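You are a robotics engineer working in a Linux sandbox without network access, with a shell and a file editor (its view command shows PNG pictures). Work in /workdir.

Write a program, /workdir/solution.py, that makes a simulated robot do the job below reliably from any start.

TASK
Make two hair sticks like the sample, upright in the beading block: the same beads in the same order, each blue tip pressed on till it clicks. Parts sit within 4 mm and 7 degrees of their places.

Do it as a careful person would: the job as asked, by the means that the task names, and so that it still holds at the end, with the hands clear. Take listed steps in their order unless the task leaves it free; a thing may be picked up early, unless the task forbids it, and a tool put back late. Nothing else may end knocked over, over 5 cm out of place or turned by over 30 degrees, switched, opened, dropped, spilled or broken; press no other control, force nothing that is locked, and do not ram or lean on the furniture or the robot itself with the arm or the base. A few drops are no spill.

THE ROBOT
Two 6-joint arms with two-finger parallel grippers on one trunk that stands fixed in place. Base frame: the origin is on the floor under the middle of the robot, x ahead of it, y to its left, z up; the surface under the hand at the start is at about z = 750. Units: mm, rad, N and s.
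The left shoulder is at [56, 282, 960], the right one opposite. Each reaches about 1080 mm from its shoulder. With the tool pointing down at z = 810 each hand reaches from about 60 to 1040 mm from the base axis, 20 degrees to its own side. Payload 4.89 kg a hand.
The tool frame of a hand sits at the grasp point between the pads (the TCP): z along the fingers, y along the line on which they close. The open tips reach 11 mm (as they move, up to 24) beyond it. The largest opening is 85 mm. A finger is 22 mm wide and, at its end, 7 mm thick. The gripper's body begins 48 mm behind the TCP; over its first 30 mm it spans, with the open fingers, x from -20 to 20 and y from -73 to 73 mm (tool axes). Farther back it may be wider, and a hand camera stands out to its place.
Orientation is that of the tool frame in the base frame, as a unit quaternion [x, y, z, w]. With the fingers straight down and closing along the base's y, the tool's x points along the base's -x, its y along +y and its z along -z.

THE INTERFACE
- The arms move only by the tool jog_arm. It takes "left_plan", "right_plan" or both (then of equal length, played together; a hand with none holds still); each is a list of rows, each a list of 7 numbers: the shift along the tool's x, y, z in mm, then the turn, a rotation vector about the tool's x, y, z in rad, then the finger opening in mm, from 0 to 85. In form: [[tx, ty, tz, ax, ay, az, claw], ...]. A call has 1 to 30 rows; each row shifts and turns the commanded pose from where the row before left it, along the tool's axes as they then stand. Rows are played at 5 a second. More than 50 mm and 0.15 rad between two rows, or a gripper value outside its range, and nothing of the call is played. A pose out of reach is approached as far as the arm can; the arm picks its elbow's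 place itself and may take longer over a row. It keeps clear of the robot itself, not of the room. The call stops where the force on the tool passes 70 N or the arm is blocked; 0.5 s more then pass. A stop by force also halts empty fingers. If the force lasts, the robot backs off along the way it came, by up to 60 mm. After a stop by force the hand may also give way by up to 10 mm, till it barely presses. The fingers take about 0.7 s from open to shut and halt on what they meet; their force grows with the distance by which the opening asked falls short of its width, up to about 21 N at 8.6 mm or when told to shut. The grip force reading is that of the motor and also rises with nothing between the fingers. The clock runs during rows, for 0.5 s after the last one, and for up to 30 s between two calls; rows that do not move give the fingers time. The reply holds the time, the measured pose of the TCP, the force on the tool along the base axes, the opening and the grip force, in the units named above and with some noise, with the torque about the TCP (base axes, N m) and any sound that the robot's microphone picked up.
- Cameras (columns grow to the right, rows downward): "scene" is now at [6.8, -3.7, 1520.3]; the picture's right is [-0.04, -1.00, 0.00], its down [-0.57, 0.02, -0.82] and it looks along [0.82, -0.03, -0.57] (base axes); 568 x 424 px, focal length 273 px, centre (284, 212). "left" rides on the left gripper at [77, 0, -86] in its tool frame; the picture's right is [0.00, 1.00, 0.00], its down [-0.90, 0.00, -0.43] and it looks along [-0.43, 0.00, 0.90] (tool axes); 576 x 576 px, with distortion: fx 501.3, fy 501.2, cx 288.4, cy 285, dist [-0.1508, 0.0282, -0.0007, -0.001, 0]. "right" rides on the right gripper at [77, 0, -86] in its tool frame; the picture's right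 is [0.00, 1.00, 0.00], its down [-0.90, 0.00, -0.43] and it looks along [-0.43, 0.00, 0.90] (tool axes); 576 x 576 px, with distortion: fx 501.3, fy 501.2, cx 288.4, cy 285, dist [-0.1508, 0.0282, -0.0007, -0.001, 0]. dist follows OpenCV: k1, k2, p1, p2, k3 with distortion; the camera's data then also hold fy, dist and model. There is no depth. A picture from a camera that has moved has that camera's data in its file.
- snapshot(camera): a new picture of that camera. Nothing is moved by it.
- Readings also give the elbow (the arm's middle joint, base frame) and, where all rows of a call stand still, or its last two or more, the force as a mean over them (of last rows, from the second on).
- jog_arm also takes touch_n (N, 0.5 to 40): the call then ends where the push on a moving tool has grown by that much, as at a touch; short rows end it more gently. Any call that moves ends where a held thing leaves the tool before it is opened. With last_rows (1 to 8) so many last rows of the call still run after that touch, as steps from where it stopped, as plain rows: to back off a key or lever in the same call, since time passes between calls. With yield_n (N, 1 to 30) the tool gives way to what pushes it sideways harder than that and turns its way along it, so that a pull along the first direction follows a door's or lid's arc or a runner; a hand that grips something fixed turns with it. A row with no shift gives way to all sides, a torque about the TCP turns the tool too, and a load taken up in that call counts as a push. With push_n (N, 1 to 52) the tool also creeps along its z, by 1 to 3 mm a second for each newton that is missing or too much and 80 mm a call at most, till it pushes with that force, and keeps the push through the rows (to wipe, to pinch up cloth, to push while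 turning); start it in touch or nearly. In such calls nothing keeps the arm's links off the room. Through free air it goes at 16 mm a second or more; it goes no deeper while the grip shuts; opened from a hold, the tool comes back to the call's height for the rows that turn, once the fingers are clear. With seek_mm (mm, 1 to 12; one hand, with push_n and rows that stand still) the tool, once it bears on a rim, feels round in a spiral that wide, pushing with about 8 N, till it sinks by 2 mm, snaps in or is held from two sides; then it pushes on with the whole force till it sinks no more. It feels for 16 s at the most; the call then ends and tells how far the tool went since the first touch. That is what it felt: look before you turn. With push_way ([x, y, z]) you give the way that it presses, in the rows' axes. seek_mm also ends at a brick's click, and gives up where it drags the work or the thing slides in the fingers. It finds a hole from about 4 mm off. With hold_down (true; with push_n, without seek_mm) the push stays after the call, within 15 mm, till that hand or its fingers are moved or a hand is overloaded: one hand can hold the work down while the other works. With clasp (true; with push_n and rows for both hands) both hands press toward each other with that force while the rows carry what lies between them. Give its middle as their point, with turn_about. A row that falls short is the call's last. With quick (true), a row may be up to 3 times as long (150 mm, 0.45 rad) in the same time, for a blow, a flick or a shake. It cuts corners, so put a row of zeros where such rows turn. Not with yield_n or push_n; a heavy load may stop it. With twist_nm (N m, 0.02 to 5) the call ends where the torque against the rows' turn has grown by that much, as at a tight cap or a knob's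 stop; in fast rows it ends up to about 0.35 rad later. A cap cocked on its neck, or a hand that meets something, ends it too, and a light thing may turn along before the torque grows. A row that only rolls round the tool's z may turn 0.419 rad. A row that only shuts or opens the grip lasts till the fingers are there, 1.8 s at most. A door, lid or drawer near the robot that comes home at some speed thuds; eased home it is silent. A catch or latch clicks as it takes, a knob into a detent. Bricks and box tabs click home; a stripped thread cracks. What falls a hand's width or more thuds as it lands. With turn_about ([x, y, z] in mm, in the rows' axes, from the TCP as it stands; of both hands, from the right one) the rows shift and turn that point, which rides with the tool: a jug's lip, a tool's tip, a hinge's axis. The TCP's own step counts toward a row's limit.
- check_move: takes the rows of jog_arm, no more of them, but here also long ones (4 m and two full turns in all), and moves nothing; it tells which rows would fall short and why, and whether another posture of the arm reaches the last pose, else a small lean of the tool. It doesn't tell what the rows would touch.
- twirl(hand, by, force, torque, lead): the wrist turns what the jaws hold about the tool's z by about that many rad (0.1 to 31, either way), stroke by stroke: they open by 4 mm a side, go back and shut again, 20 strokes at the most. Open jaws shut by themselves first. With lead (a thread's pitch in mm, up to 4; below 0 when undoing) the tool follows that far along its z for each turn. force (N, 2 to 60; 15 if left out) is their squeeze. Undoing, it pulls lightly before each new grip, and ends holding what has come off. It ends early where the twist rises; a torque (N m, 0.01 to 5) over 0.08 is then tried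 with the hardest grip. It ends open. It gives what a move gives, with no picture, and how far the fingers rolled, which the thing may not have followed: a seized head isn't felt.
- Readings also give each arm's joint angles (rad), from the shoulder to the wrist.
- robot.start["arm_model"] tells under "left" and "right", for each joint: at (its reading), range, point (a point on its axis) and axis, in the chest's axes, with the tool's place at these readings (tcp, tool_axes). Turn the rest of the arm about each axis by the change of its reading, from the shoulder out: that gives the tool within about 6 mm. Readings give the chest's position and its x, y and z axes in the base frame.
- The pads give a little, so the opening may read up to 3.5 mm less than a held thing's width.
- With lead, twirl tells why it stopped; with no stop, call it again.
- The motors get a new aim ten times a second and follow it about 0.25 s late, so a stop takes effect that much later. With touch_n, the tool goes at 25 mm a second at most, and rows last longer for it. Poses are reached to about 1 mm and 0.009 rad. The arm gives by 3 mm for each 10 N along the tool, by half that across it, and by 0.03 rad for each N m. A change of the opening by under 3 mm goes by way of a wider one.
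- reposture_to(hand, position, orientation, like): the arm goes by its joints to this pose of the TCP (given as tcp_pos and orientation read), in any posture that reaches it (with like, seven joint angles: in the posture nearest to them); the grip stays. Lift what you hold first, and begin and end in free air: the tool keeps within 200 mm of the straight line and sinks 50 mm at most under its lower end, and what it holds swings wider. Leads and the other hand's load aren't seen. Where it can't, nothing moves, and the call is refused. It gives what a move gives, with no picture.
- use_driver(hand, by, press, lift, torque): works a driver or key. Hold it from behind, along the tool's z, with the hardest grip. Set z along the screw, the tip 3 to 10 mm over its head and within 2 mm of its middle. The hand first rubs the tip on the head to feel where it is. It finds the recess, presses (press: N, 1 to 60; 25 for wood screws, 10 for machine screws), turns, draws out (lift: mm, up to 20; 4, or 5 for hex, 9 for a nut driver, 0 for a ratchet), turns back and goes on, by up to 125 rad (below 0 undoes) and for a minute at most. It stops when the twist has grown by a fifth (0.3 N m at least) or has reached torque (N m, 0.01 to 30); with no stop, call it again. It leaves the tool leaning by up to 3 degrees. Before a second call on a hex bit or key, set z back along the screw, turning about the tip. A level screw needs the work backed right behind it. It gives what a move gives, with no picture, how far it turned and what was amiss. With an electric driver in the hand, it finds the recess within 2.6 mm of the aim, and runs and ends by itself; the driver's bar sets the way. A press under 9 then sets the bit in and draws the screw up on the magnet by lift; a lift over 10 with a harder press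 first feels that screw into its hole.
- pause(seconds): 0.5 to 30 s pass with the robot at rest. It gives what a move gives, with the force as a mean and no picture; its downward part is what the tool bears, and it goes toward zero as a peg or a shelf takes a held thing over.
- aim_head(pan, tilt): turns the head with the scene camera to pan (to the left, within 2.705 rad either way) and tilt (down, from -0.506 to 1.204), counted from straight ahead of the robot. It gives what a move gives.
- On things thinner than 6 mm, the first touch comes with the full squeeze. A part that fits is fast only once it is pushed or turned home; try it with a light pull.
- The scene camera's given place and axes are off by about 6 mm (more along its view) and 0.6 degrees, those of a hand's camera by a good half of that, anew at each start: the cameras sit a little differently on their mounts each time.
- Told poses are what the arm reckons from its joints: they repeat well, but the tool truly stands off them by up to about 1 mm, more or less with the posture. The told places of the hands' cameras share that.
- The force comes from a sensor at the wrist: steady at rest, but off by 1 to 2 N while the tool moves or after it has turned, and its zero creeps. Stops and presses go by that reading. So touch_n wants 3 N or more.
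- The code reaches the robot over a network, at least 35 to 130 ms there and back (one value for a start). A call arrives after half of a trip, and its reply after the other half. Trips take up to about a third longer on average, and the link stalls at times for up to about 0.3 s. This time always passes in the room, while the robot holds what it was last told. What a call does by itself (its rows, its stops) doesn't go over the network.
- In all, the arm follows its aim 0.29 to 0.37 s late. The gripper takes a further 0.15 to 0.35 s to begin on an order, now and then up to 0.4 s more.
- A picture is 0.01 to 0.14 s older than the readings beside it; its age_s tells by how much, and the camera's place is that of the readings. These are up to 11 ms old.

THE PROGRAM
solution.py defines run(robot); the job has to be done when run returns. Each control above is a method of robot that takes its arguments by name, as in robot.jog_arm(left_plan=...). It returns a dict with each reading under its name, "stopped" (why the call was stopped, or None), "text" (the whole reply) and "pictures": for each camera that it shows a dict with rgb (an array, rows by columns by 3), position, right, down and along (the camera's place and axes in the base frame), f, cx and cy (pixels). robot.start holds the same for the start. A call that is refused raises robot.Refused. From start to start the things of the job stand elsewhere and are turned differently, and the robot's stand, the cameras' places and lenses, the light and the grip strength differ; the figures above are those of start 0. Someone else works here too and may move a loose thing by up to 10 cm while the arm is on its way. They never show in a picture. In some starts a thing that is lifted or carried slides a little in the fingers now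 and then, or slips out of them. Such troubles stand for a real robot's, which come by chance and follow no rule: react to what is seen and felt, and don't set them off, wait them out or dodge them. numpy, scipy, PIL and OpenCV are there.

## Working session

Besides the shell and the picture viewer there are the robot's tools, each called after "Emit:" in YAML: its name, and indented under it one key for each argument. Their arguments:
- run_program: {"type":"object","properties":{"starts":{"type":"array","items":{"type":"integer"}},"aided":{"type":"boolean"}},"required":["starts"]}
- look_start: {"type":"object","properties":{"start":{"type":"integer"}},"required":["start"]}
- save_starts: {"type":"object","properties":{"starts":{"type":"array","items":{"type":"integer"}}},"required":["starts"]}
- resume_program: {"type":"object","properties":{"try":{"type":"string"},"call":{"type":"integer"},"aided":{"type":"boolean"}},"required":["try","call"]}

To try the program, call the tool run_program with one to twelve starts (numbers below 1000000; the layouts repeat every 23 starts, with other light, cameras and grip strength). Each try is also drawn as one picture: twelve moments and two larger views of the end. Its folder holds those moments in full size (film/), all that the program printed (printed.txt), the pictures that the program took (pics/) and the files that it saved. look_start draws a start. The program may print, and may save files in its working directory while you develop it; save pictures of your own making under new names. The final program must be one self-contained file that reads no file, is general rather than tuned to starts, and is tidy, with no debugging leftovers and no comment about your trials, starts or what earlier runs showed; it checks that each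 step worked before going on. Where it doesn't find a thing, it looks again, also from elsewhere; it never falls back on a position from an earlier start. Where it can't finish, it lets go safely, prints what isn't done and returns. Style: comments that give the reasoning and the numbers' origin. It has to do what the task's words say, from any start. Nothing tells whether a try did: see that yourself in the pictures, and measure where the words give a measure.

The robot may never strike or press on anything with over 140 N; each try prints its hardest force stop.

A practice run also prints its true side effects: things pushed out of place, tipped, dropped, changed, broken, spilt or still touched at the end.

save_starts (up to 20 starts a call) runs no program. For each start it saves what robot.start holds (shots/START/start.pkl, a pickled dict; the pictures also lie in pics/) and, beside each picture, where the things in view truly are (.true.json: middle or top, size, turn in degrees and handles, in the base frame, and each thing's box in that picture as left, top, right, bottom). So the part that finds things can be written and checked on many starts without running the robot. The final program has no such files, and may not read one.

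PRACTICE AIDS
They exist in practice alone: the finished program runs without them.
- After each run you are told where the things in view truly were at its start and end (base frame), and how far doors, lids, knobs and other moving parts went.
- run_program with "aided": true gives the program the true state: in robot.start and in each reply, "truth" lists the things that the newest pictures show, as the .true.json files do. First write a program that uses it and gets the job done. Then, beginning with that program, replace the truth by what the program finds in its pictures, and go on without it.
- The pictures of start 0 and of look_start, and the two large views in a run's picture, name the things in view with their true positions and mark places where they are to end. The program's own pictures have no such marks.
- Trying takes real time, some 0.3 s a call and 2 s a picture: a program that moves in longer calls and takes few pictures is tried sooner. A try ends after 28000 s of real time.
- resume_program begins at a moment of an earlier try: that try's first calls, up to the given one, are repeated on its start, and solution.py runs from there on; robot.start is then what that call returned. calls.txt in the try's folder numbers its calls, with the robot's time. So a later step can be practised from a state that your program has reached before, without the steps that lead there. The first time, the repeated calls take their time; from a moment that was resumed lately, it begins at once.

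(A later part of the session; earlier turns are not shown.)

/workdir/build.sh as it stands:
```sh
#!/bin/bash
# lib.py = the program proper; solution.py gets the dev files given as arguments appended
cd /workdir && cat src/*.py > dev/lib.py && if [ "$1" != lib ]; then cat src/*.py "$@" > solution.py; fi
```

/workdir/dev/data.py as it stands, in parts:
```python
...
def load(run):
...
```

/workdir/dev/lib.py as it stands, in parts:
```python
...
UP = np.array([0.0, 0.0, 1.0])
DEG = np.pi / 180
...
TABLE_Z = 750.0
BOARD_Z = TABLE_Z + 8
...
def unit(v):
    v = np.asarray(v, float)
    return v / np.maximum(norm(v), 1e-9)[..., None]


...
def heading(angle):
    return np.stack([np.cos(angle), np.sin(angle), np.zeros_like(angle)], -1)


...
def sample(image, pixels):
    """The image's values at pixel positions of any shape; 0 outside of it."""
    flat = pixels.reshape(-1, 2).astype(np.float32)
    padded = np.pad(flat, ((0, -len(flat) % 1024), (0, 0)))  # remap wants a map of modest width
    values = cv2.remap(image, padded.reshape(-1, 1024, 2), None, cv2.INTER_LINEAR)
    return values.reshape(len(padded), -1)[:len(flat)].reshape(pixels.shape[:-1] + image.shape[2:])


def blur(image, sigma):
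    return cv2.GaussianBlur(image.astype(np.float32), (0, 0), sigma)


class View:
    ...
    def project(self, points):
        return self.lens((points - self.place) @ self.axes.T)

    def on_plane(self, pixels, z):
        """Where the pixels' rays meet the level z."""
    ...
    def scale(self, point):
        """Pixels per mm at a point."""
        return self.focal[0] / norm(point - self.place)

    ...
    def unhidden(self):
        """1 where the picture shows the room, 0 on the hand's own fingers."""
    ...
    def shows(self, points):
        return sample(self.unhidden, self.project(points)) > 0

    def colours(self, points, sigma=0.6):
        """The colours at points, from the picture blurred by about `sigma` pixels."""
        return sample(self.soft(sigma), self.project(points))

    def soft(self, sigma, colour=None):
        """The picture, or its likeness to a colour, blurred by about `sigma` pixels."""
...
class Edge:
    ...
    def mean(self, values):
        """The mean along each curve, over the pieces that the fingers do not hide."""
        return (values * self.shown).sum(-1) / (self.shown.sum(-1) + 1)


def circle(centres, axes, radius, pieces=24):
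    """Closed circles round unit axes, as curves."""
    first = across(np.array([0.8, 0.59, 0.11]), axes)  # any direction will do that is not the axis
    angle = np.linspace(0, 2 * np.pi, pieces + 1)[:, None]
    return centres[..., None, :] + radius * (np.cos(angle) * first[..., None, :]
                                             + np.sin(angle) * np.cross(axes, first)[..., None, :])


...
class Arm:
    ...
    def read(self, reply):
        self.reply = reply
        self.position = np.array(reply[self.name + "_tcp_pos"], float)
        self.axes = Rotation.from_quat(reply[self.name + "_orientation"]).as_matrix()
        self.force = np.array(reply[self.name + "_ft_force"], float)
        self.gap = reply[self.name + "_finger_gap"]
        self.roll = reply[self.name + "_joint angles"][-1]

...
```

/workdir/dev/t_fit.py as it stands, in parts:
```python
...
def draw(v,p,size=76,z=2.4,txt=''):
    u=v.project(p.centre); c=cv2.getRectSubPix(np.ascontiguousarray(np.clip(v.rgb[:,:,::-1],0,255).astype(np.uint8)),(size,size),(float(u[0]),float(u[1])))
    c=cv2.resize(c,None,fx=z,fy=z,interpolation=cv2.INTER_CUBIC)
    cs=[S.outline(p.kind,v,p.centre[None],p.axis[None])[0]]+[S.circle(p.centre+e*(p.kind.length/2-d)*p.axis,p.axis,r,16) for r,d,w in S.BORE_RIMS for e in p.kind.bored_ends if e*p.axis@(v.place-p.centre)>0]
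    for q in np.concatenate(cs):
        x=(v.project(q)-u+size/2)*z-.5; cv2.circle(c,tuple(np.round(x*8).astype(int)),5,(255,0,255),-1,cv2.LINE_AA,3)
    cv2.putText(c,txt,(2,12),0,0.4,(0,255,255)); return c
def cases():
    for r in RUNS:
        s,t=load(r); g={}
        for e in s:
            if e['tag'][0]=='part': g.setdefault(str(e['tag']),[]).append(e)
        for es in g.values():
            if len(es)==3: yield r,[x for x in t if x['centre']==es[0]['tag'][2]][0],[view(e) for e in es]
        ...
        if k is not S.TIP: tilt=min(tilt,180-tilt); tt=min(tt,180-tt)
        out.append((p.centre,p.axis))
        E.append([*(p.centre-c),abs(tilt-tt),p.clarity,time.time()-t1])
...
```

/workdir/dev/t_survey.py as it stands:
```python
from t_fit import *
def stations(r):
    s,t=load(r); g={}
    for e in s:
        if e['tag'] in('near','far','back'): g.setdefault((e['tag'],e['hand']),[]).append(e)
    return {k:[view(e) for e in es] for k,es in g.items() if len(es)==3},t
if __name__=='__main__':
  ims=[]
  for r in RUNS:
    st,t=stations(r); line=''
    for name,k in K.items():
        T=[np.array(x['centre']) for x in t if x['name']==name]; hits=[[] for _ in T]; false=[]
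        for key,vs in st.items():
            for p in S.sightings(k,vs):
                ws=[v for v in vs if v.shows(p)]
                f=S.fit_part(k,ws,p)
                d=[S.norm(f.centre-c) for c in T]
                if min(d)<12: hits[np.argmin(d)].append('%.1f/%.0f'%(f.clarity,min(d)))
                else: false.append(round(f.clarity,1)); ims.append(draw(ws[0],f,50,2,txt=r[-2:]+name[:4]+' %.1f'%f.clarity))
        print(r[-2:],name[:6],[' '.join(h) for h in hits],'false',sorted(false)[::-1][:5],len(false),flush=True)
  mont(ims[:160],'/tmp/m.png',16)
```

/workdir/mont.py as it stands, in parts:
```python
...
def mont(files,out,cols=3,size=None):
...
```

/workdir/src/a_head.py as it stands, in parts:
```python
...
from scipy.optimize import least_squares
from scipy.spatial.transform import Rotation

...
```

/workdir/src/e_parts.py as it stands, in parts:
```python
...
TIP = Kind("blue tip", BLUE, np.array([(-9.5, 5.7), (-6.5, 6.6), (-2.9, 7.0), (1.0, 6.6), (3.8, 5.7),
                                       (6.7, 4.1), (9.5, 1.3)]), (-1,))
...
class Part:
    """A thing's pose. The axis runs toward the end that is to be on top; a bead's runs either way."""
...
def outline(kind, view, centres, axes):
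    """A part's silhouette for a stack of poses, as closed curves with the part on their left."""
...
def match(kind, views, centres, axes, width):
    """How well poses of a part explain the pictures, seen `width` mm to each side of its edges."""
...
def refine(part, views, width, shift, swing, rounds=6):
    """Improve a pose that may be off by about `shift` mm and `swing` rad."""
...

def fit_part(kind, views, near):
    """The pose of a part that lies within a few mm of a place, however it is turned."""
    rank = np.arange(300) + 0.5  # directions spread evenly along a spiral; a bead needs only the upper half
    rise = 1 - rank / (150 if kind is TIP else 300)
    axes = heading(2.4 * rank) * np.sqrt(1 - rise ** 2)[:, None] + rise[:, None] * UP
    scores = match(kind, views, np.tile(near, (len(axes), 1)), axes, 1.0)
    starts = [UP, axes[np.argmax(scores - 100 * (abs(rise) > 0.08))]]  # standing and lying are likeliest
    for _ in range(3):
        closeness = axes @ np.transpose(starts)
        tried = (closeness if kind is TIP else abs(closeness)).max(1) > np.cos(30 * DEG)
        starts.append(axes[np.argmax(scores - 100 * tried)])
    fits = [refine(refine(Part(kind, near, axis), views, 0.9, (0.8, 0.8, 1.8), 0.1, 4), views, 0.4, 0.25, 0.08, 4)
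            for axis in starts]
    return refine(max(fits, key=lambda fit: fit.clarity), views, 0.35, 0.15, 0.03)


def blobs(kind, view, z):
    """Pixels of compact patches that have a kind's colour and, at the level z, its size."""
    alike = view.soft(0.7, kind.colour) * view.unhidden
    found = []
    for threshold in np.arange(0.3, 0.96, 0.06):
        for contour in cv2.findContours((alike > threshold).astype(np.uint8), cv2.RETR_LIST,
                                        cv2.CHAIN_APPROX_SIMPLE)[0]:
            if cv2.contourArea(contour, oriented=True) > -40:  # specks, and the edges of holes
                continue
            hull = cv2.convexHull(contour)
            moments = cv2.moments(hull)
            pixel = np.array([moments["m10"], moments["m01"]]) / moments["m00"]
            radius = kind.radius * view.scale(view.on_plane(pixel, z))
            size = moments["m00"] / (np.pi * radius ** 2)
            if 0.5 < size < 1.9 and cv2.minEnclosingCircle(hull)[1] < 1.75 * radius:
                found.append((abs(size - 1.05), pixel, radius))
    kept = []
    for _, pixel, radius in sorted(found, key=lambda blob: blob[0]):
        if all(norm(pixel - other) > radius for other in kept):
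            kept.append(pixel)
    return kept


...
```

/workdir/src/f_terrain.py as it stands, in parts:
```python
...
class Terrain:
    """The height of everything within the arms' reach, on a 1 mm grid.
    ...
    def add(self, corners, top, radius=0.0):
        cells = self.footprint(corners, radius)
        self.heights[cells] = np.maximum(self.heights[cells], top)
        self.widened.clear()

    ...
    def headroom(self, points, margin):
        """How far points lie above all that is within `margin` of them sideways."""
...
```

View /tmp/m.png

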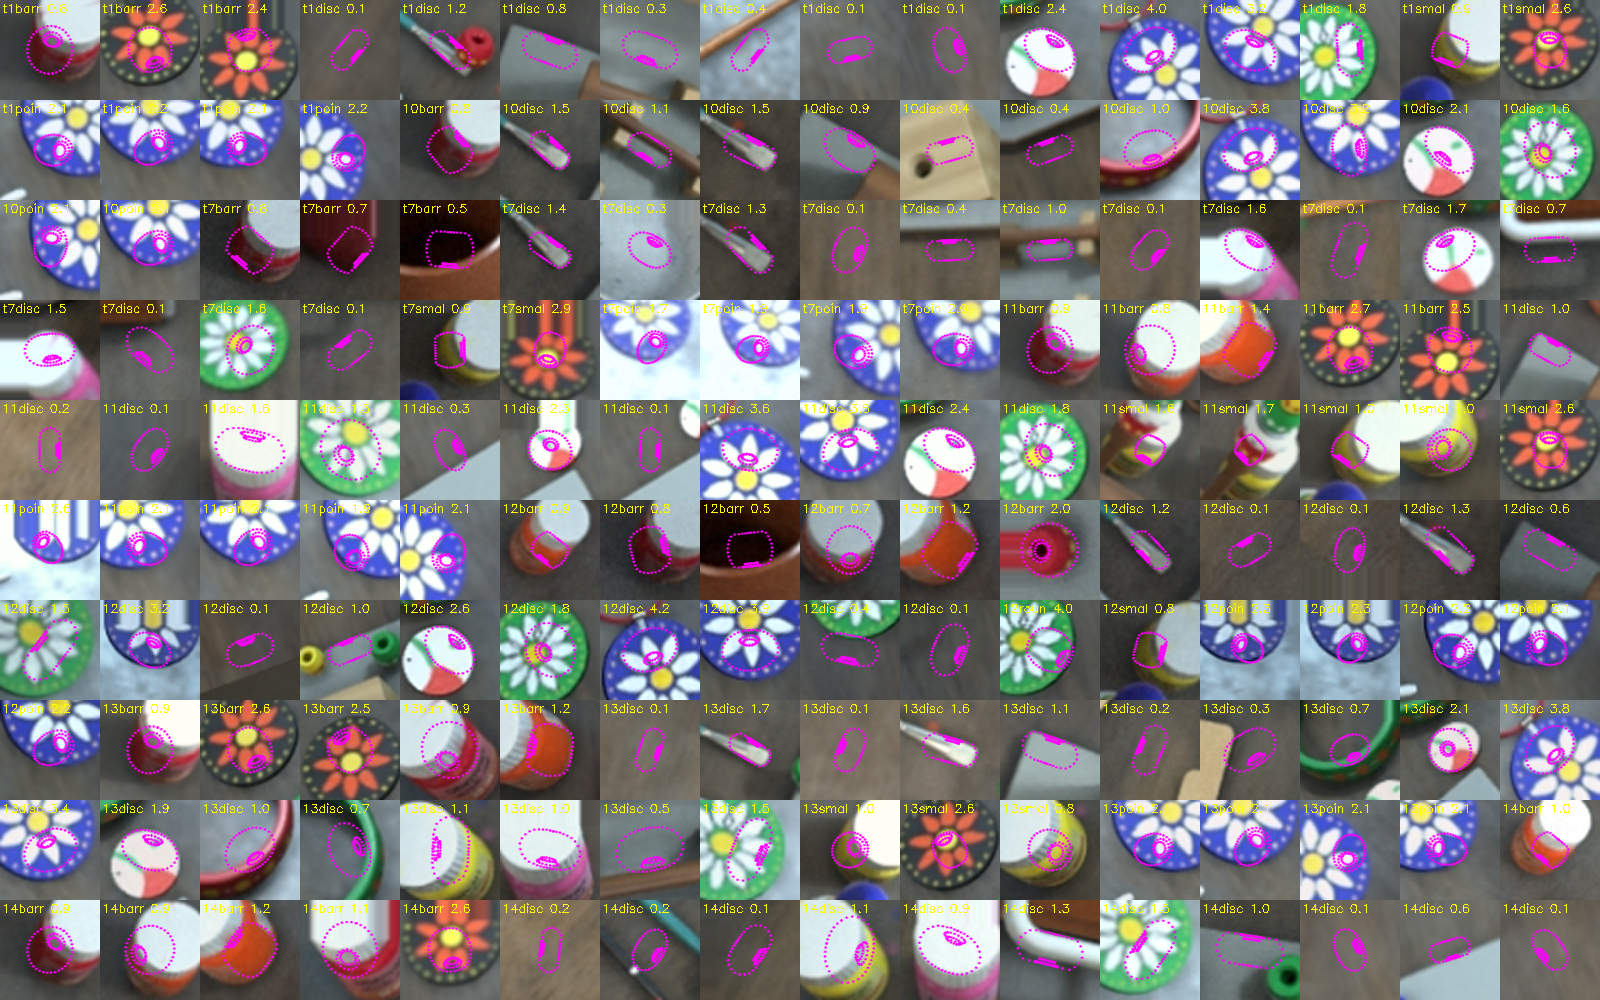

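```bash
cd /workdir && python3 - <<'EOF'
p='src/e_parts.py'; s=open(p).read()
a=s.index('def fit_part('); b=s.index('def blobs(')
s=s[:a]+'''def credit(part, views):
    """How clearly the part's colour fills its outline and ends there. Painted look-alikes get about 0."""
    values = []
    for view in views:
        spokes = outline(part.kind, view, part.centre[None], part.axis[None])[0] - part.centre
        inside = part.centre + np.concatenate([0.6 * spokes, 0.75 * spokes])
        outside = part.centre + spokes + 2.5 * unit(spokes)
        if view.shows(outside).mean() > 0.7:
            inner, outer = (sample(view.soft(0.7, part.kind.colour), view.project(points[view.shows(points)]))
                            for points in (inside, outside))
            values.append(np.percentile(inner, 25) - np.percentile(outer, 80))
    return float(np.median(values)) if values else 0.0


def fit_part(kind, views, near, thorough=True):
    """The pose of a part that lies within a few mm of a place, however it is turned."""
    rank = np.arange(300) + 0.5  # directions spread evenly along a spiral; a bead needs only the upper half
    rise = 1 - rank / (150 if kind is TIP else 300)
    axes = heading(2.4 * rank) * np.sqrt(1 - rise ** 2)[:, None] + rise[:, None] * UP
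    scores = match(kind, views, np.tile(near, (len(axes), 1)), axes, 1.0)
    if not thorough:
        return refine(Part(kind, near, axes[np.argmax(scores)]), views, 0.9, 0.7, 0.1, 3)
    starts = [UP, axes[np.argmax(scores - 100 * (abs(rise) > 0.08))]]  # standing and lying are likeliest
    for _ in range(3):
        closeness = axes @ np.transpose(starts)
        tried = (closeness if kind is TIP else abs(closeness)).max(1) > np.cos(30 * DEG)
        starts.append(axes[np.argmax(scores - 100 * tried)])
    fits = [refine(refine(Part(kind, near, axis), views, 0.9, (0.8, 0.8, 1.8), 0.1, 4), views, 0.4, 0.25, 0.08, 4)
            for axis in starts]
    return refine(max(fits, key=lambda fit: fit.clarity), views, 0.35, 0.15, 0.03)


'''+s[b:]
open(p,'w').write(s)
p='dev/t_survey.py'; s=open(p).read()
s=s.replace("f=S.fit_part(k,ws,p)","f=S.fit_part(k,ws,p,False); f.clarity=S.credit(f,ws)").replace("'%.1f/%.0f'","'%.2f/%.0f'").replace("false.append(round(f.clarity,1)); ims.append(draw(ws[0],f,50,2,txt=r[-2:]+name[:4]+' %.1f'%f.clarity))","false.append(round(f.clarity,2)); f.clarity>0.08 and ims.append(draw(ws[0],f,50,2,txt=r[-2:]+name[:4]+' %.2f'%f.clarity))").replace("[::-1][:5]","[::-1][:3]")
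open(p,'w').write(s)
p='dev/t_fit.py'; s=open(p).read()
s=s.replace("        out.append(","        p.clarity=S.credit(p,vs); out.append(")
open(p,'w').write(s)
EOF
./build.sh lib; (python3 dev/t_fit.py | grep -E "^\[" > /tmp/o1 &) ; cd dev; time python3 t_survey.py; cat /tmp/o1
```

```text
t1 barrel ['0.65/2 0.66/2', '0.33/5 0.54/2'] false [-0.17, -0.32, -0.32] 3
t1 disc b ['0.30/1 0.34/1', '0.15/9'] false [0.38, 0.31, 0.02] 12
t1 round  ['0.62/1 0.55/2', '0.67/3'] false [] 0
t1 small  ['0.74/2 0.66/1', '0.63/1 0.74/2'] false [0.28, -0.28] 2
t1 pointe ['0.55/9 0.78/1 0.84/3 0.90/1', '0.74/6 0.90/2'] false [-0.02, -0.03, -0.04] 4
10 barrel ['0.82/3 0.67/2', '0.55/2'] false [-0.18] 1
10 disc b ['0.34/3 0.44/2', '0.17/5 0.36/5'] false [0.01, 0.0, -0.0] 11
10 round  ['0.60/4 0.70/1', '0.62/3 0.65/4'] false [] 0
10 small  ['0.72/4 0.77/1', '0.75/2'] false [] 0
10 pointe ['0.56/2', '0.57/4 0.72/3'] false [-0.02, -0.04] 2
t7 barrel ['0.74/4 0.91/2', '0.81/2'] false [0.01, -0.12, -0.21] 3
t7 disc b ['0.23/3 0.30/4', '0.26/5 0.37/2'] false [0.18, 0.14, 0.05] 15
t7 round  ['0.48/2 0.67/2', '0.66/3'] false [] 0
t7 small  ['0.66/3', '0.55/3 0.68/1'] false [0.02, -0.27] 2
t7 pointe ['0.30/7 0.70/3', '0.49/5 0.59/5'] false [0.05, -0.0, -0.01] 4
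11 barrel ['0.70/1 0.71/1', '0.65/1 0.81/1 0.69/2'] false [0.09, -0.11, -0.23] 5
11 disc b ['-0.02/4 0.07/6', '0.38/1'] false [0.46, 0.03, 0.01] 12
11 round  ['0.60/1 0.41/2', '0.62/2 0.64/1'] false [] 0
11 small  ['0.67/1 0.70/3 0.83/2', '0.67/1 0.59/1 0.41/1'] false [0.25, 0.23, -0.07] 5
11 pointe ['0.71/1 0.75/2 0.82/9', '0.79/2 0.81/5'] false [-0.0, -0.04, -0.1] 5
12 barrel ['0.67/1 0.82/1', '0.68/1 0.73/2 0.85/1'] false [0.87, 0.11, -0.04] 6
12 disc b ['0.21/4 0.30/1', '0.29/4 0.35/2'] false [0.5, 0.09, 0.0] 15
12 round  ['0.56/4 0.66/2 0.61/2', '0.68/1 0.63/1 0.75/3'] false [-0.52] 1
12 small  ['0.64/1 0.82/2 0.75/2', '0.73/2 0.69/2'] false [-0.33] 1
12 pointe ['0.79/0 0.74/10', '0.84/2 0.90/2'] false [-0.04, -0.06, -0.06] 5
13 barrel ['0.67/2 0.82/1', '0.70/2 0.85/1 0.91/1'] false [0.06, -0.2, -0.32] 5
13 disc b ['0.24/3 0.25/1 0.38/2', '0.33/3 0.58/2'] false [0.23, 0.02, 0.02] 18
13 round  ['0.65/2 0.73/1', '0.56/2 0.69/1 0.42/8'] false [] 0
13 small  ['0.73/1 0.77/1 0.81/1', '0.66/3 0.68/2'] false [0.25, -0.17, -0.51] 3
13 pointe ['0.67/2 0.78/2 0.63/1', '0.64/7 0.81/2 0.62/2'] false [0.0, -0.04, -0.05] 4
14 barrel ['0.67/2 0.81/1 0.87/4', '0.69/2 0.78/2'] false [0.05, -0.11, -0.21] 6
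14 disc b ['-0.00/4 -0.03/3', '0.34/4 0.38/2'] false [0.06, 0.02, -0.0] 17
14 round  ['0.47/3 0.75/3', '0.58/1 0.60/3'] false [] 0
14 small  ['0.73/1 0.56/5 0.72/2', '0.73/2 0.61/4 0.71/1'] false [-0.0, -0.27, -0.35] 4
14 pointe ['0.43/5 0.74/3', '0.66/2 0.60/6 0.74/2'] false [-0.01, -0.02, -0.02] 5
18 barrel ['0.65/3 0.65/2', '0.64/2 0.74/3 0.85/3'] false [0.02, 0.01, -0.14] 5
18 disc b ['0.54/5 0.52/2', '0.25/3 0.33/4'] false [0.45, 0.24, 0.18] 18
18 round  ['0.62/3 0.68/1', '0.61/3 0.75/3'] false [] 0
18 small  ['0.69/2 0.75/3 0.84/1', '0.34/4 0.66/3'] false [-0.28, -0.51] 2
18 pointe ['0.68/3 0.84/3 0.91/2', '0.69/1 0.72/3 0.78/2'] false [0.11, 0.06, -0.01] 8
19 barrel ['0.42/5 0.52/4', '0.77/2 0.72/3'] false [0.08, -0.03, -0.13] 6
19 disc b ['0.38/2 0.59/2', '0.14/5 0.29/2 0.25/5'] false [0.08, 0.01, 0.01] 18
19 round  ['0.48/6 0.38/4', '0.57/3 0.68/2'] false [0.0] 1
19 small  ['0.70/4 0.77/3', '0.64/3 0.65/1'] false [0.24, -0.04, -0.08] 5
19 pointe ['0.58/7 0.78/3', '0.55/10 0.59/4 0.70/2'] false [0.87, -0.0, -0.02] 6
21 barrel ['0.31/3 0.47/1', '0.70/4 0.83/2'] false [0.07, -0.01, -0.21] 4
21 disc b ['0.22/5 0.28/3 0.20/4', '0.53/3 0.54/3'] false [0.47, 0.08, 0.05] 10
21 round  ['0.58/3 0.71/1 0.71/3', '0.72/7 0.56/4 0.66/4'] false [] 0
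21 small  ['0.82/4 0.69/4 0.73/1', '0.67/3 0.68/4 0.74/3'] false [0.24, -0.37, -0.45] 3
21 pointe ['0.59/1 0.73/2', '0.82/1'] false [-0.01, -0.05, -0.06] 7
t9 barrel ['0.76/3 0.88/1', '0.58/5 0.90/4'] false [-0.0, -0.13, -0.24] 5
t9 disc b ['0.34/6 0.39/2', '0.16/4 0.33/5 0.41/1'] false [0.46, 0.06, 0.06] 13
t9 round  ['0.40/2 0.48/4', '0.60/3 0.76/1'] false [] 0
t9 small  ['0.79/3 0.65/4 0.73/1', '0.63/4 0.70/1'] false [-0.25] 1
t9 pointe ['0.37/6 0.88/4', '0.69/5 0.77/1'] false [-0.01, -0.01, -0.05] 5
[ 0.   -0.12  0.48  1.94  0.75  0.91] [0.52 0.44 0.58 1.51 0.2  0.25] [-1.13 -1.06 -0.82  0.06  0.11  0.49]
real	1m22.873s
user	1m21.306s
sys	0m0.740s
```

```bash
cd /workdir && sed -i 's/spokes + 2.5 \* unit(spokes)/spokes + 1.6 * unit(spokes)/; s/np.percentile(outer, 80)/np.percentile(outer, 65)/; s/views, 0.9, 0.7, 0.1, 3)/views, 0.9, 1.0, 0.15, 4)/' src/e_parts.py && ./build.sh lib; (python3 dev/t_fit.py | grep -E "^\[" > /tmp/o1 &) ; cd dev; python3 t_survey.py > /tmp/o2; grep disc /tmp/o2; grep -v disc /tmp/o2 | grep -E "false \[0\.[2-9]|0\.[0-2][0-9]/"; cat /tmp/o1
```

```text
t1 disc b ['0.30/1 0.38/1', '0.20/9'] false [0.45, 0.3, 0.04] 12
10 disc b ['0.33/3 0.46/2', '0.19/6 0.38/3'] false [0.08, 0.05, 0.02] 11
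t7 disc b ['0.37/3 0.35/4', '0.24/4 0.38/3'] false [0.21, 0.18, 0.06] 15
11 disc b ['0.13/4 0.23/6', '0.41/1'] false [0.45, 0.04, 0.03] 12
12 disc b ['0.21/3 0.31/1', '0.31/2 0.38/2'] false [0.51, 0.17, 0.04] 15
13 disc b ['0.21/1 0.26/1 0.41/1', '0.35/3 0.58/2'] false [0.34, 0.08, 0.05] 18
14 disc b ['0.15/4 0.25/2', '0.34/3 0.41/1'] false [0.12, 0.07, 0.04] 17
18 disc b ['0.55/4 0.51/2', '0.26/3 0.36/3'] false [0.43, 0.3, 0.15] 18
19 disc b ['0.38/2 0.57/1', '0.20/6 0.33/2 0.28/4'] false [0.34, 0.1, 0.1] 18
21 disc b ['0.21/4 0.29/2 0.25/3', '0.53/3 0.53/3'] false [0.51, 0.19, 0.15] 10
t9 disc b ['0.34/4 0.40/2', '0.18/5 0.39/5 0.45/1'] false [0.46, 0.1, 0.08] 13
t1 barrel ['0.56/2 0.60/1', '0.21/5 0.50/2'] false [-0.12, -0.26, -0.27] 3
t1 small  ['0.71/2 0.65/1', '0.63/1 0.71/3'] false [0.29, -0.16] 2
t1 pointe ['0.45/8 0.76/1 0.75/4 0.84/1', '0.68/6 0.85/3'] false [0.24, 0.17, 0.06] 4
10 pointe ['0.56/2', '0.52/4 0.68/2'] false [0.22, 0.2] 2
11 small  ['0.65/1 0.67/3 0.79/2', '0.66/1 0.63/1 0.40/1'] false [0.31, 0.27, -0.01] 5
11 pointe ['0.67/1 0.72/2 0.79/8', '0.72/1 0.74/4'] false [0.27, 0.25, 0.09] 5
12 barrel ['0.66/1 0.80/1', '0.68/0 0.71/1 0.85/2'] false [0.84, 0.13, 0.02] 6
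13 barrel ['0.64/2 0.80/2', '0.64/2 0.82/1 0.89/1'] false [0.3, -0.14, -0.25] 5
13 small  ['0.69/1 0.75/1 0.81/1', '0.58/3 0.67/3'] false [0.25, -0.11, -0.44] 3
13 pointe ['0.61/2 0.75/2 0.61/1', '0.59/7 0.77/2 0.60/2'] false [0.23, 0.13, 0.12] 4
14 pointe ['0.40/5 0.71/4', '0.65/2 0.56/6 0.69/2'] false [0.25, 0.25, 0.16] 5
18 barrel ['0.60/3 0.59/2', '0.64/2 0.73/3 0.85/3'] false [0.2, -0.02, -0.07] 5
18 small  ['0.66/2 0.72/2 0.82/2', '0.19/4 0.52/3'] false [-0.26, -0.41] 2
18 pointe ['0.63/2 0.81/4 0.87/2', '0.68/1 0.68/3 0.74/2'] false [0.26, 0.23, 0.19] 8
19 small  ['0.68/4 0.74/3', '0.62/3 0.61/1'] false [0.27, 0.02, -0.04] 5
19 pointe ['0.54/7 0.75/3', '0.54/10 0.56/4 0.67/2'] false [0.81, 0.25, 0.21] 6
21 barrel ['0.25/3 0.43/1', '0.64/3 0.75/2'] false [0.19, 0.01, -0.21] 4
21 small  ['0.79/3 0.66/4 0.70/1', '0.76/2 0.63/4 0.71/2'] false [0.24, -0.33, -0.42] 3
21 pointe ['0.55/1 0.69/2', '0.77/0'] false [0.23, 0.15, 0.04] 7
t9 pointe ['0.45/6 0.83/4', '0.64/5 0.73/1'] false [0.3, 0.21, 0.18] 5
[ 0.   -0.12  0.48  1.94  0.76  0.81] [0.52 0.44 0.58 1.51 0.18 0.13] [-1.13 -1.06 -0.82  0.06  0.34  0.54]
```

View /tmp/m.png

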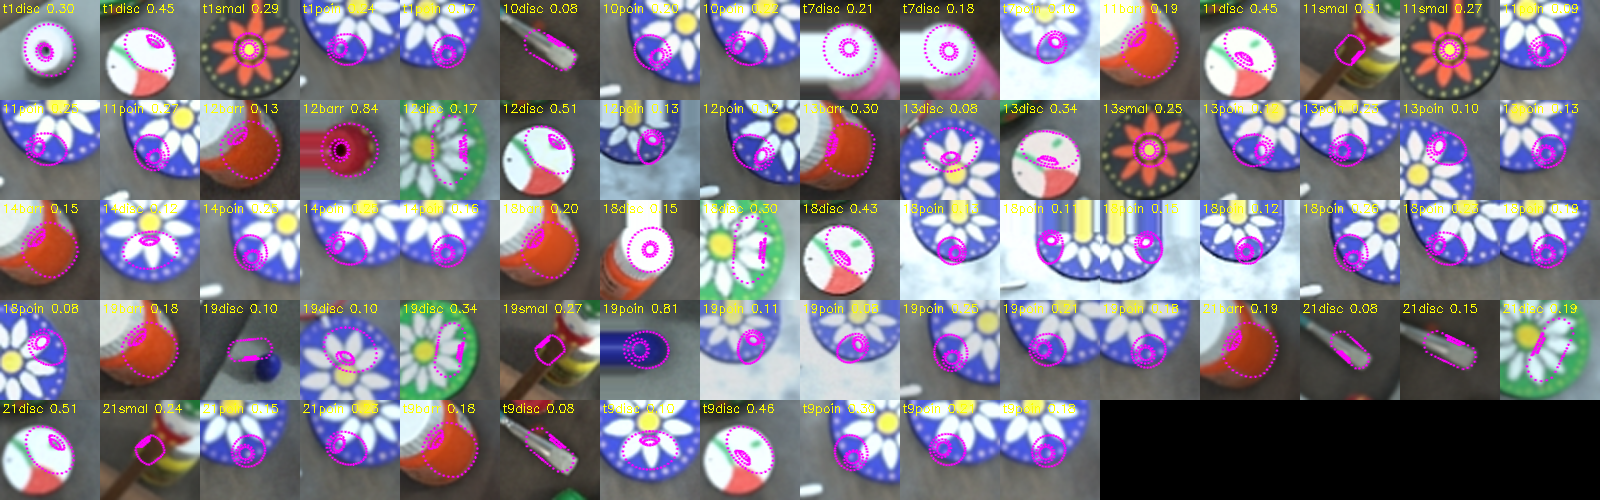

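```bash
cd /workdir && cat >> src/f_terrain.py <<'EOF'
def relief(views, levels):
    """Points on whatever stands on the table, by matching pictures taken from places side by side.

    Each pixel is tried at every level. It counts where that level fits far better
    than the table or the board does, and where its neighbours agree.
    """
    # Local contrast on a log scale does not depend on the exposure.
    details = [np.log(view.soft(1) + 20) - np.log(view.soft(5) + 20) for view in views]
    rows, columns = views[0].unhidden.shape
    pixels = np.stack(np.meshgrid(np.arange(0, columns, 2), np.arange(0, rows, 2)), -1)
    clouds = []
    for view, own in zip(views, details):
        on_table = view.on_plane(pixels, TABLE_Z).astype(np.float32)
        slope = (view.place - on_table) / (view.place[2] - TABLE_Z)
        costs = np.zeros((len(levels), len(views) - 1) + pixels.shape[:2], np.float32)
        for n, (other, theirs) in enumerate((v, d) for v, d in zip(views, details) if v is not view):
            for k, z in enumerate(levels):
                there = other.project(on_table + (z - TABLE_Z) * slope)
                unlike = abs(sample(theirs, there) - own[::2, ::2]).mean(-1)
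                costs[k, n] = np.where(sample(other.unhidden, there), blur(unlike, 1.5), -1)
        flat = costs[levels <= BOARD_Z + 1].min((0, 1))
        costs = np.where(costs.min(1) < 0, 1, costs.mean(1))
        best = costs.argmin(0).astype(np.uint8)
        sure = (costs.min(0) < 0.6 * flat - 0.004) & (view.unhidden[::2, ::2] > 0)
        patch = np.ones((3, 3), np.uint8)
        sure = cv2.erode(sure.astype(np.uint8), patch) & (cv2.morphologyEx(best, cv2.MORPH_GRADIENT, patch) < 3)
        clouds.append((on_table + (levels[best] - TABLE_Z)[..., None] * slope)[sure > 0])
    return clouds


EOF
./build.sh lib; cat > dev/t_relief.py <<'EOF'
from t_survey import *
def show(P,B,t):
    H=np.zeros((600,1300),np.float32); ij=np.round(P[:,:2]-(B[:2]-[350,600])).astype(int); ok=((ij>=0)&(ij<H.shape)).all(1)
    np.maximum.at(H,tuple(ij[ok].T),P[ok,2]-750); H=cv2.dilate(H,np.ones((3,3)))
    im=cv2.applyColorMap(np.clip(np.sqrt(H/200)*255,0,255).astype(np.uint8),cv2.COLORMAP_TURBO); im[H==0]=0
    for x in t:
        c=np.round(np.array(x['centre'][:2])-(B[:2]-[350,600])).astype(int); cv2.circle(im,(c[1],c[0]),2,(255,255,255),-1)
    return im[::-1,::-1]
if __name__=='__main__':
  ims=[]
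  for r in [RUNS[i] for i in (0,4,7)]:
    st,t=stations(r); B=np.array([x['centre'] for x in t if x['name']=='beading block'][0]); t0=time.time()
    C=[S.relief(vs,np.arange(744.,970,5)) for vs in st.values()]
    P=np.concatenate(sum(C,[])); print(len(P),time.time()-t0)
    ims.append(show(P,B,t))
    from scipy.spatial import cKDTree
    Q=[]
    for c in C:
        for i in range(3): Q.append(c[i][np.all([cKDTree(c[j]).query(c[i])[0]<5.5 for j in range(3) if j!=i],0)])
    ims.append(show(np.concatenate(Q),B,t))
  mont(ims,'/tmp/m.png',2,0.68)
EOF
cd dev; python3 t_relief.py
```

```text
19537 16.829397201538086
29878 19.959155321121216
35717 19.07077956199646
```

View /tmp/m.png

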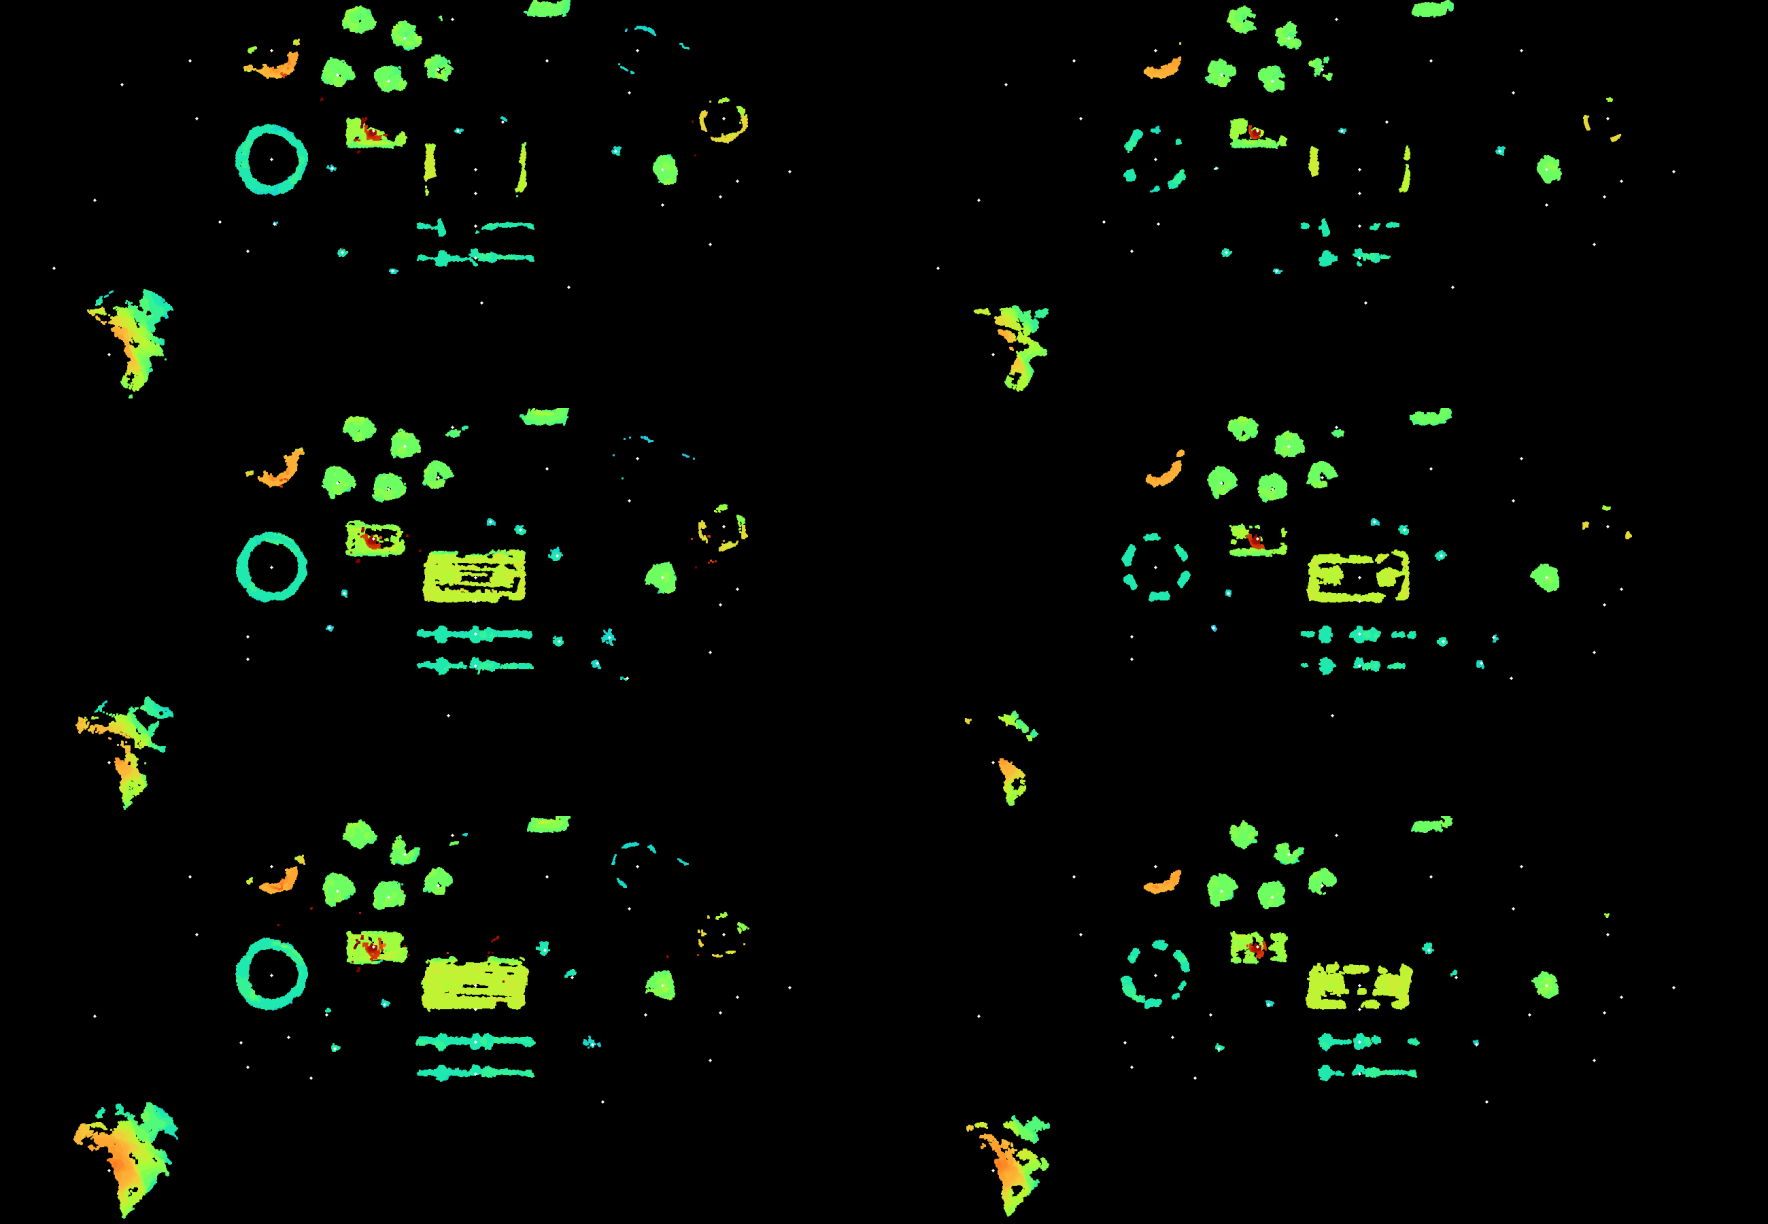

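```bash
cd /workdir && python3 - <<'EOF'
p='src/f_terrain.py'; s=open(p).read()
s=s[:s.index('def relief(')]+'''def relief(views, ground, top):
    """Points on whatever stands on the ground, by matching pictures taken side by side.

    Each picture is laid flat on the table. A point above the table then lies
    differently in each, by a shift and a scale that tell its height. It counts where
    that height fits far better than the bare ground does, and its neighbours agree.
    """
    middle = np.mean([view.on_plane(view.middle, TABLE_Z) for view in views], 0)
    cell = 2 / views[0].scale(middle)
    levels = np.r_[TABLE_Z, BOARD_Z, np.arange(TABLE_Z - 2 * cell, top, 2 * cell)]
    corner = middle - (160 * cell, 160 * cell, 0)
    on_table = corner + cell * np.stack([*np.meshgrid(range(320), range(320)), np.zeros((320, 320))], -1)
    # Local contrast on a log scale does not depend on the exposure. Hidden pixels are NaN.
    flats = [np.where(view.shows(on_table)[..., None],
                      np.log((view.colours(on_table, 1) + 20) / (view.colours(on_table, 5) + 20)), np.nan)
             for view in views]
    patch = np.ones((3, 3), np.uint8)
    clouds = []
    for view, own in zip(views, flats):
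        slope = (view.place - on_table) / (view.place[2] - TABLE_Z)
        costs, bare = np.zeros((len(levels), 320, 320), np.float32), np.inf
        for (k, z), (other, theirs) in itertools.product(enumerate(levels), zip(views, flats)):
            if other is not view:
                t, u = ((z - TABLE_Z) / (v.place[2] - TABLE_Z) for v in (view, other))
                shift = (t * (view.place - corner) - u * (other.place - corner))[:2] / cell
                moved = cv2.warpAffine(theirs, np.c_[(1 - t) * np.eye(2), shift] / (1 - u), (320, 320),
                                       flags=cv2.INTER_LINEAR | cv2.WARP_INVERSE_MAP, borderValue=np.nan)
                unlike = blur(cv2.transform(abs(moved - own), np.ones((1, 3)) / 3), 1.5)
                costs[k] += unlike / (len(views) - 1)
                if z <= BOARD_Z:
                    aloft = ground.headroom(on_table + (z - TABLE_Z) * slope, 1) > 0.5
                    bare = np.minimum(bare, unlike + aloft)
        height = levels[costs.argmin(0)]
        sure = cv2.erode((costs.min(0) < 0.6 * bare - 0.004).astype(np.uint8), patch) > 0
        sure &= cv2.morphologyEx(height, cv2.MORPH_GRADIENT, patch) < 5 * cell
        clouds.append((on_table + (height - TABLE_Z)[..., None] * slope)[sure])
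    confirmed = [cloud[KDTree(np.concatenate(clouds[:n] + clouds[n + 1:])).query(cloud)[0] < 2.5 * cell]
                 for n, cloud in enumerate(clouds)]
    points = np.concatenate(confirmed)
    return points[ground.headroom(points, 3) > 2]


'''
open(p,'w').write(s)
p='src/a_head.py'; s=open(p).read()
s=s.replace("from scipy.spatial.transform","from scipy.spatial import KDTree\nfrom scipy.spatial.transform")
open(p,'w').write(s)
p='dev/t_relief.py'; s=open(p).read()
s=s[:s.index("if __name__")]+'''
def ground(t):
    B=np.array([x['centre'] for x in t if x['name']=='beading block'][0]); G=S.Terrain(750.); G.add(B+[[-160,-230,0],[90,-230,0],[90,230,0],[-160,230,0]],758); return B,G
if __name__=='__main__':
  ims=[]
  for r in [RUNS[i] for i in (1,2)]:
    st,t=stations(r); B,G=ground(t); t0=time.time()
    P=np.concatenate([S.relief(vs,G,970) for vs in st.values()]); print(len(P),time.time()-t0)
    ims.append(show(P,B,t))
  mont(ims,'/tmp/m0.png',2,0.62); ims=[]
  for r,tr,vs in cases():
    if tr['centre'][2]>760.5 or tr['tilt'] in(0,180): continue
    B,G=ground(load(r)[1]); t0=time.time(); P=S.relief(vs,G,800); v=vs[0]
    im=np.clip(v.rgb[:,:,::-1],0,255).astype(np.uint8).copy(); u=np.round(v.project(P)).astype(int).clip(0,575)
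    im[u[:,1],u[:,0]]=cv2.applyColorMap(np.clip((P[:,2]-750)*10,0,255).astype(np.uint8)[None],cv2.COLORMAP_TURBO)[0]
    c=v.project(np.array(tr['centre'])); ims.append(cv2.getRectSubPix(im,(268,268),(float(c[0]),float(c[1]))))
  print(time.time()-t0)
  mont(ims[:18],'/tmp/m1.png',6); a,b=cv2.imread('/tmp/m0.png'),cv2.imread('/tmp/m1.png'); cv2.imwrite('/tmp/m.png',np.vstack([a[:,:1608],b]))
'''
open(p,'w').write(s)
EOF
./build.sh lib; cd dev; python3 t_relief.py
```

```text
8386 4.519543886184692
9239 4.244018077850342
0.6191291809082031
```

View /tmp/m.png

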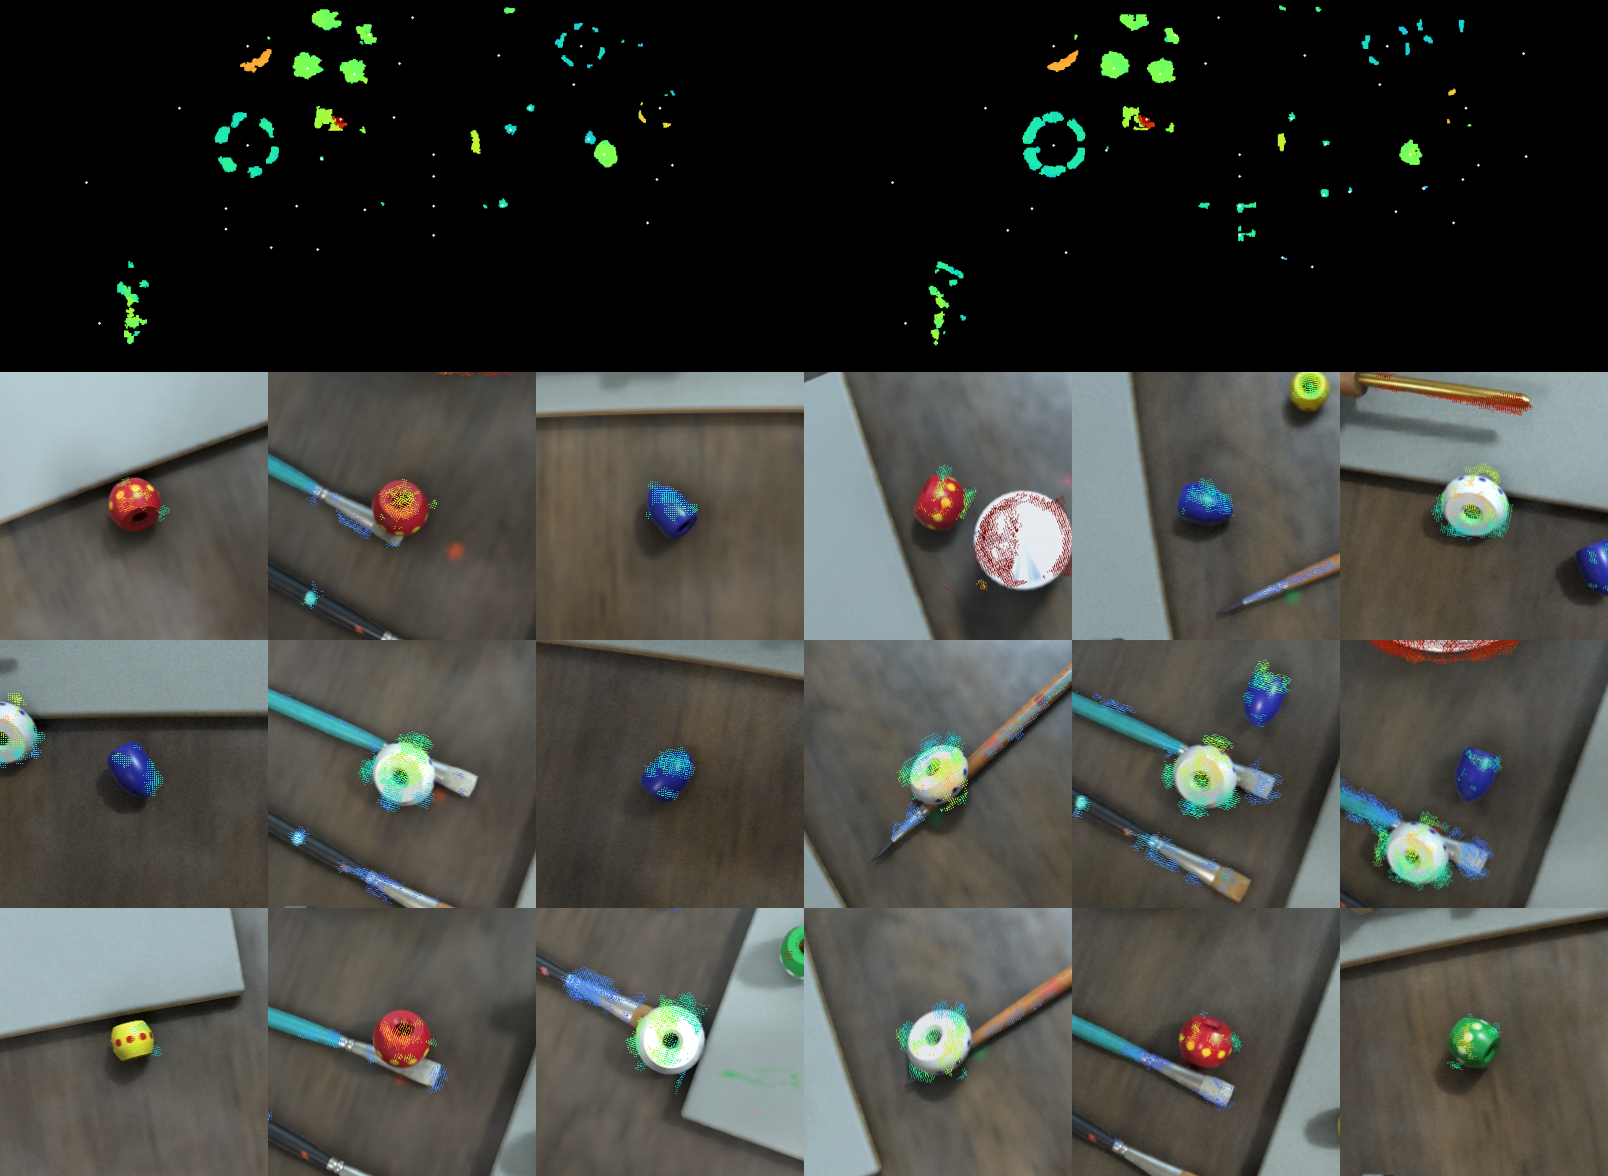

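```bash
cd /workdir && python3 - <<'EOF'
p='src/f_terrain.py'; s=open(p).read()
s=s.replace('''                unlike = blur(cv2.transform(abs(moved - own), np.ones((1, 3)) / 3), 1.5)
                costs[k] += unlike / (len(views) - 1)
                if z <= BOARD_Z:
                    aloft = ground.headroom(on_table + (z - TABLE_Z) * slope, 1) > 0.5
                    bare = np.minimum(bare, unlike + aloft)
''','''                costs[k] += blur(cv2.transform(abs(moved - own), np.ones((1, 3)) / 3), 1.5) / (len(views) - 1)
        bare = np.min([cost + (ground.headroom(on_table + (z - TABLE_Z) * slope, 1) > 0.5)
                       for z, cost in zip(levels, costs) if z <= BOARD_Z], 0)
        costs = np.nan_to_num(costs, nan=1.0)
''').replace("costs, bare = np.zeros((len(levels), 320, 320), np.float32), np.inf","costs = np.zeros((len(levels), 320, 320), np.float32)").replace("0.6 * bare - 0.004","0.55 * bare - 0.003")
open(p,'w').write(s)
EOF
./build.sh lib; cd dev; python3 t_relief.py
```

```text
25673 6.115654468536377
27656 5.0429747104644775
0.7893331050872803
```

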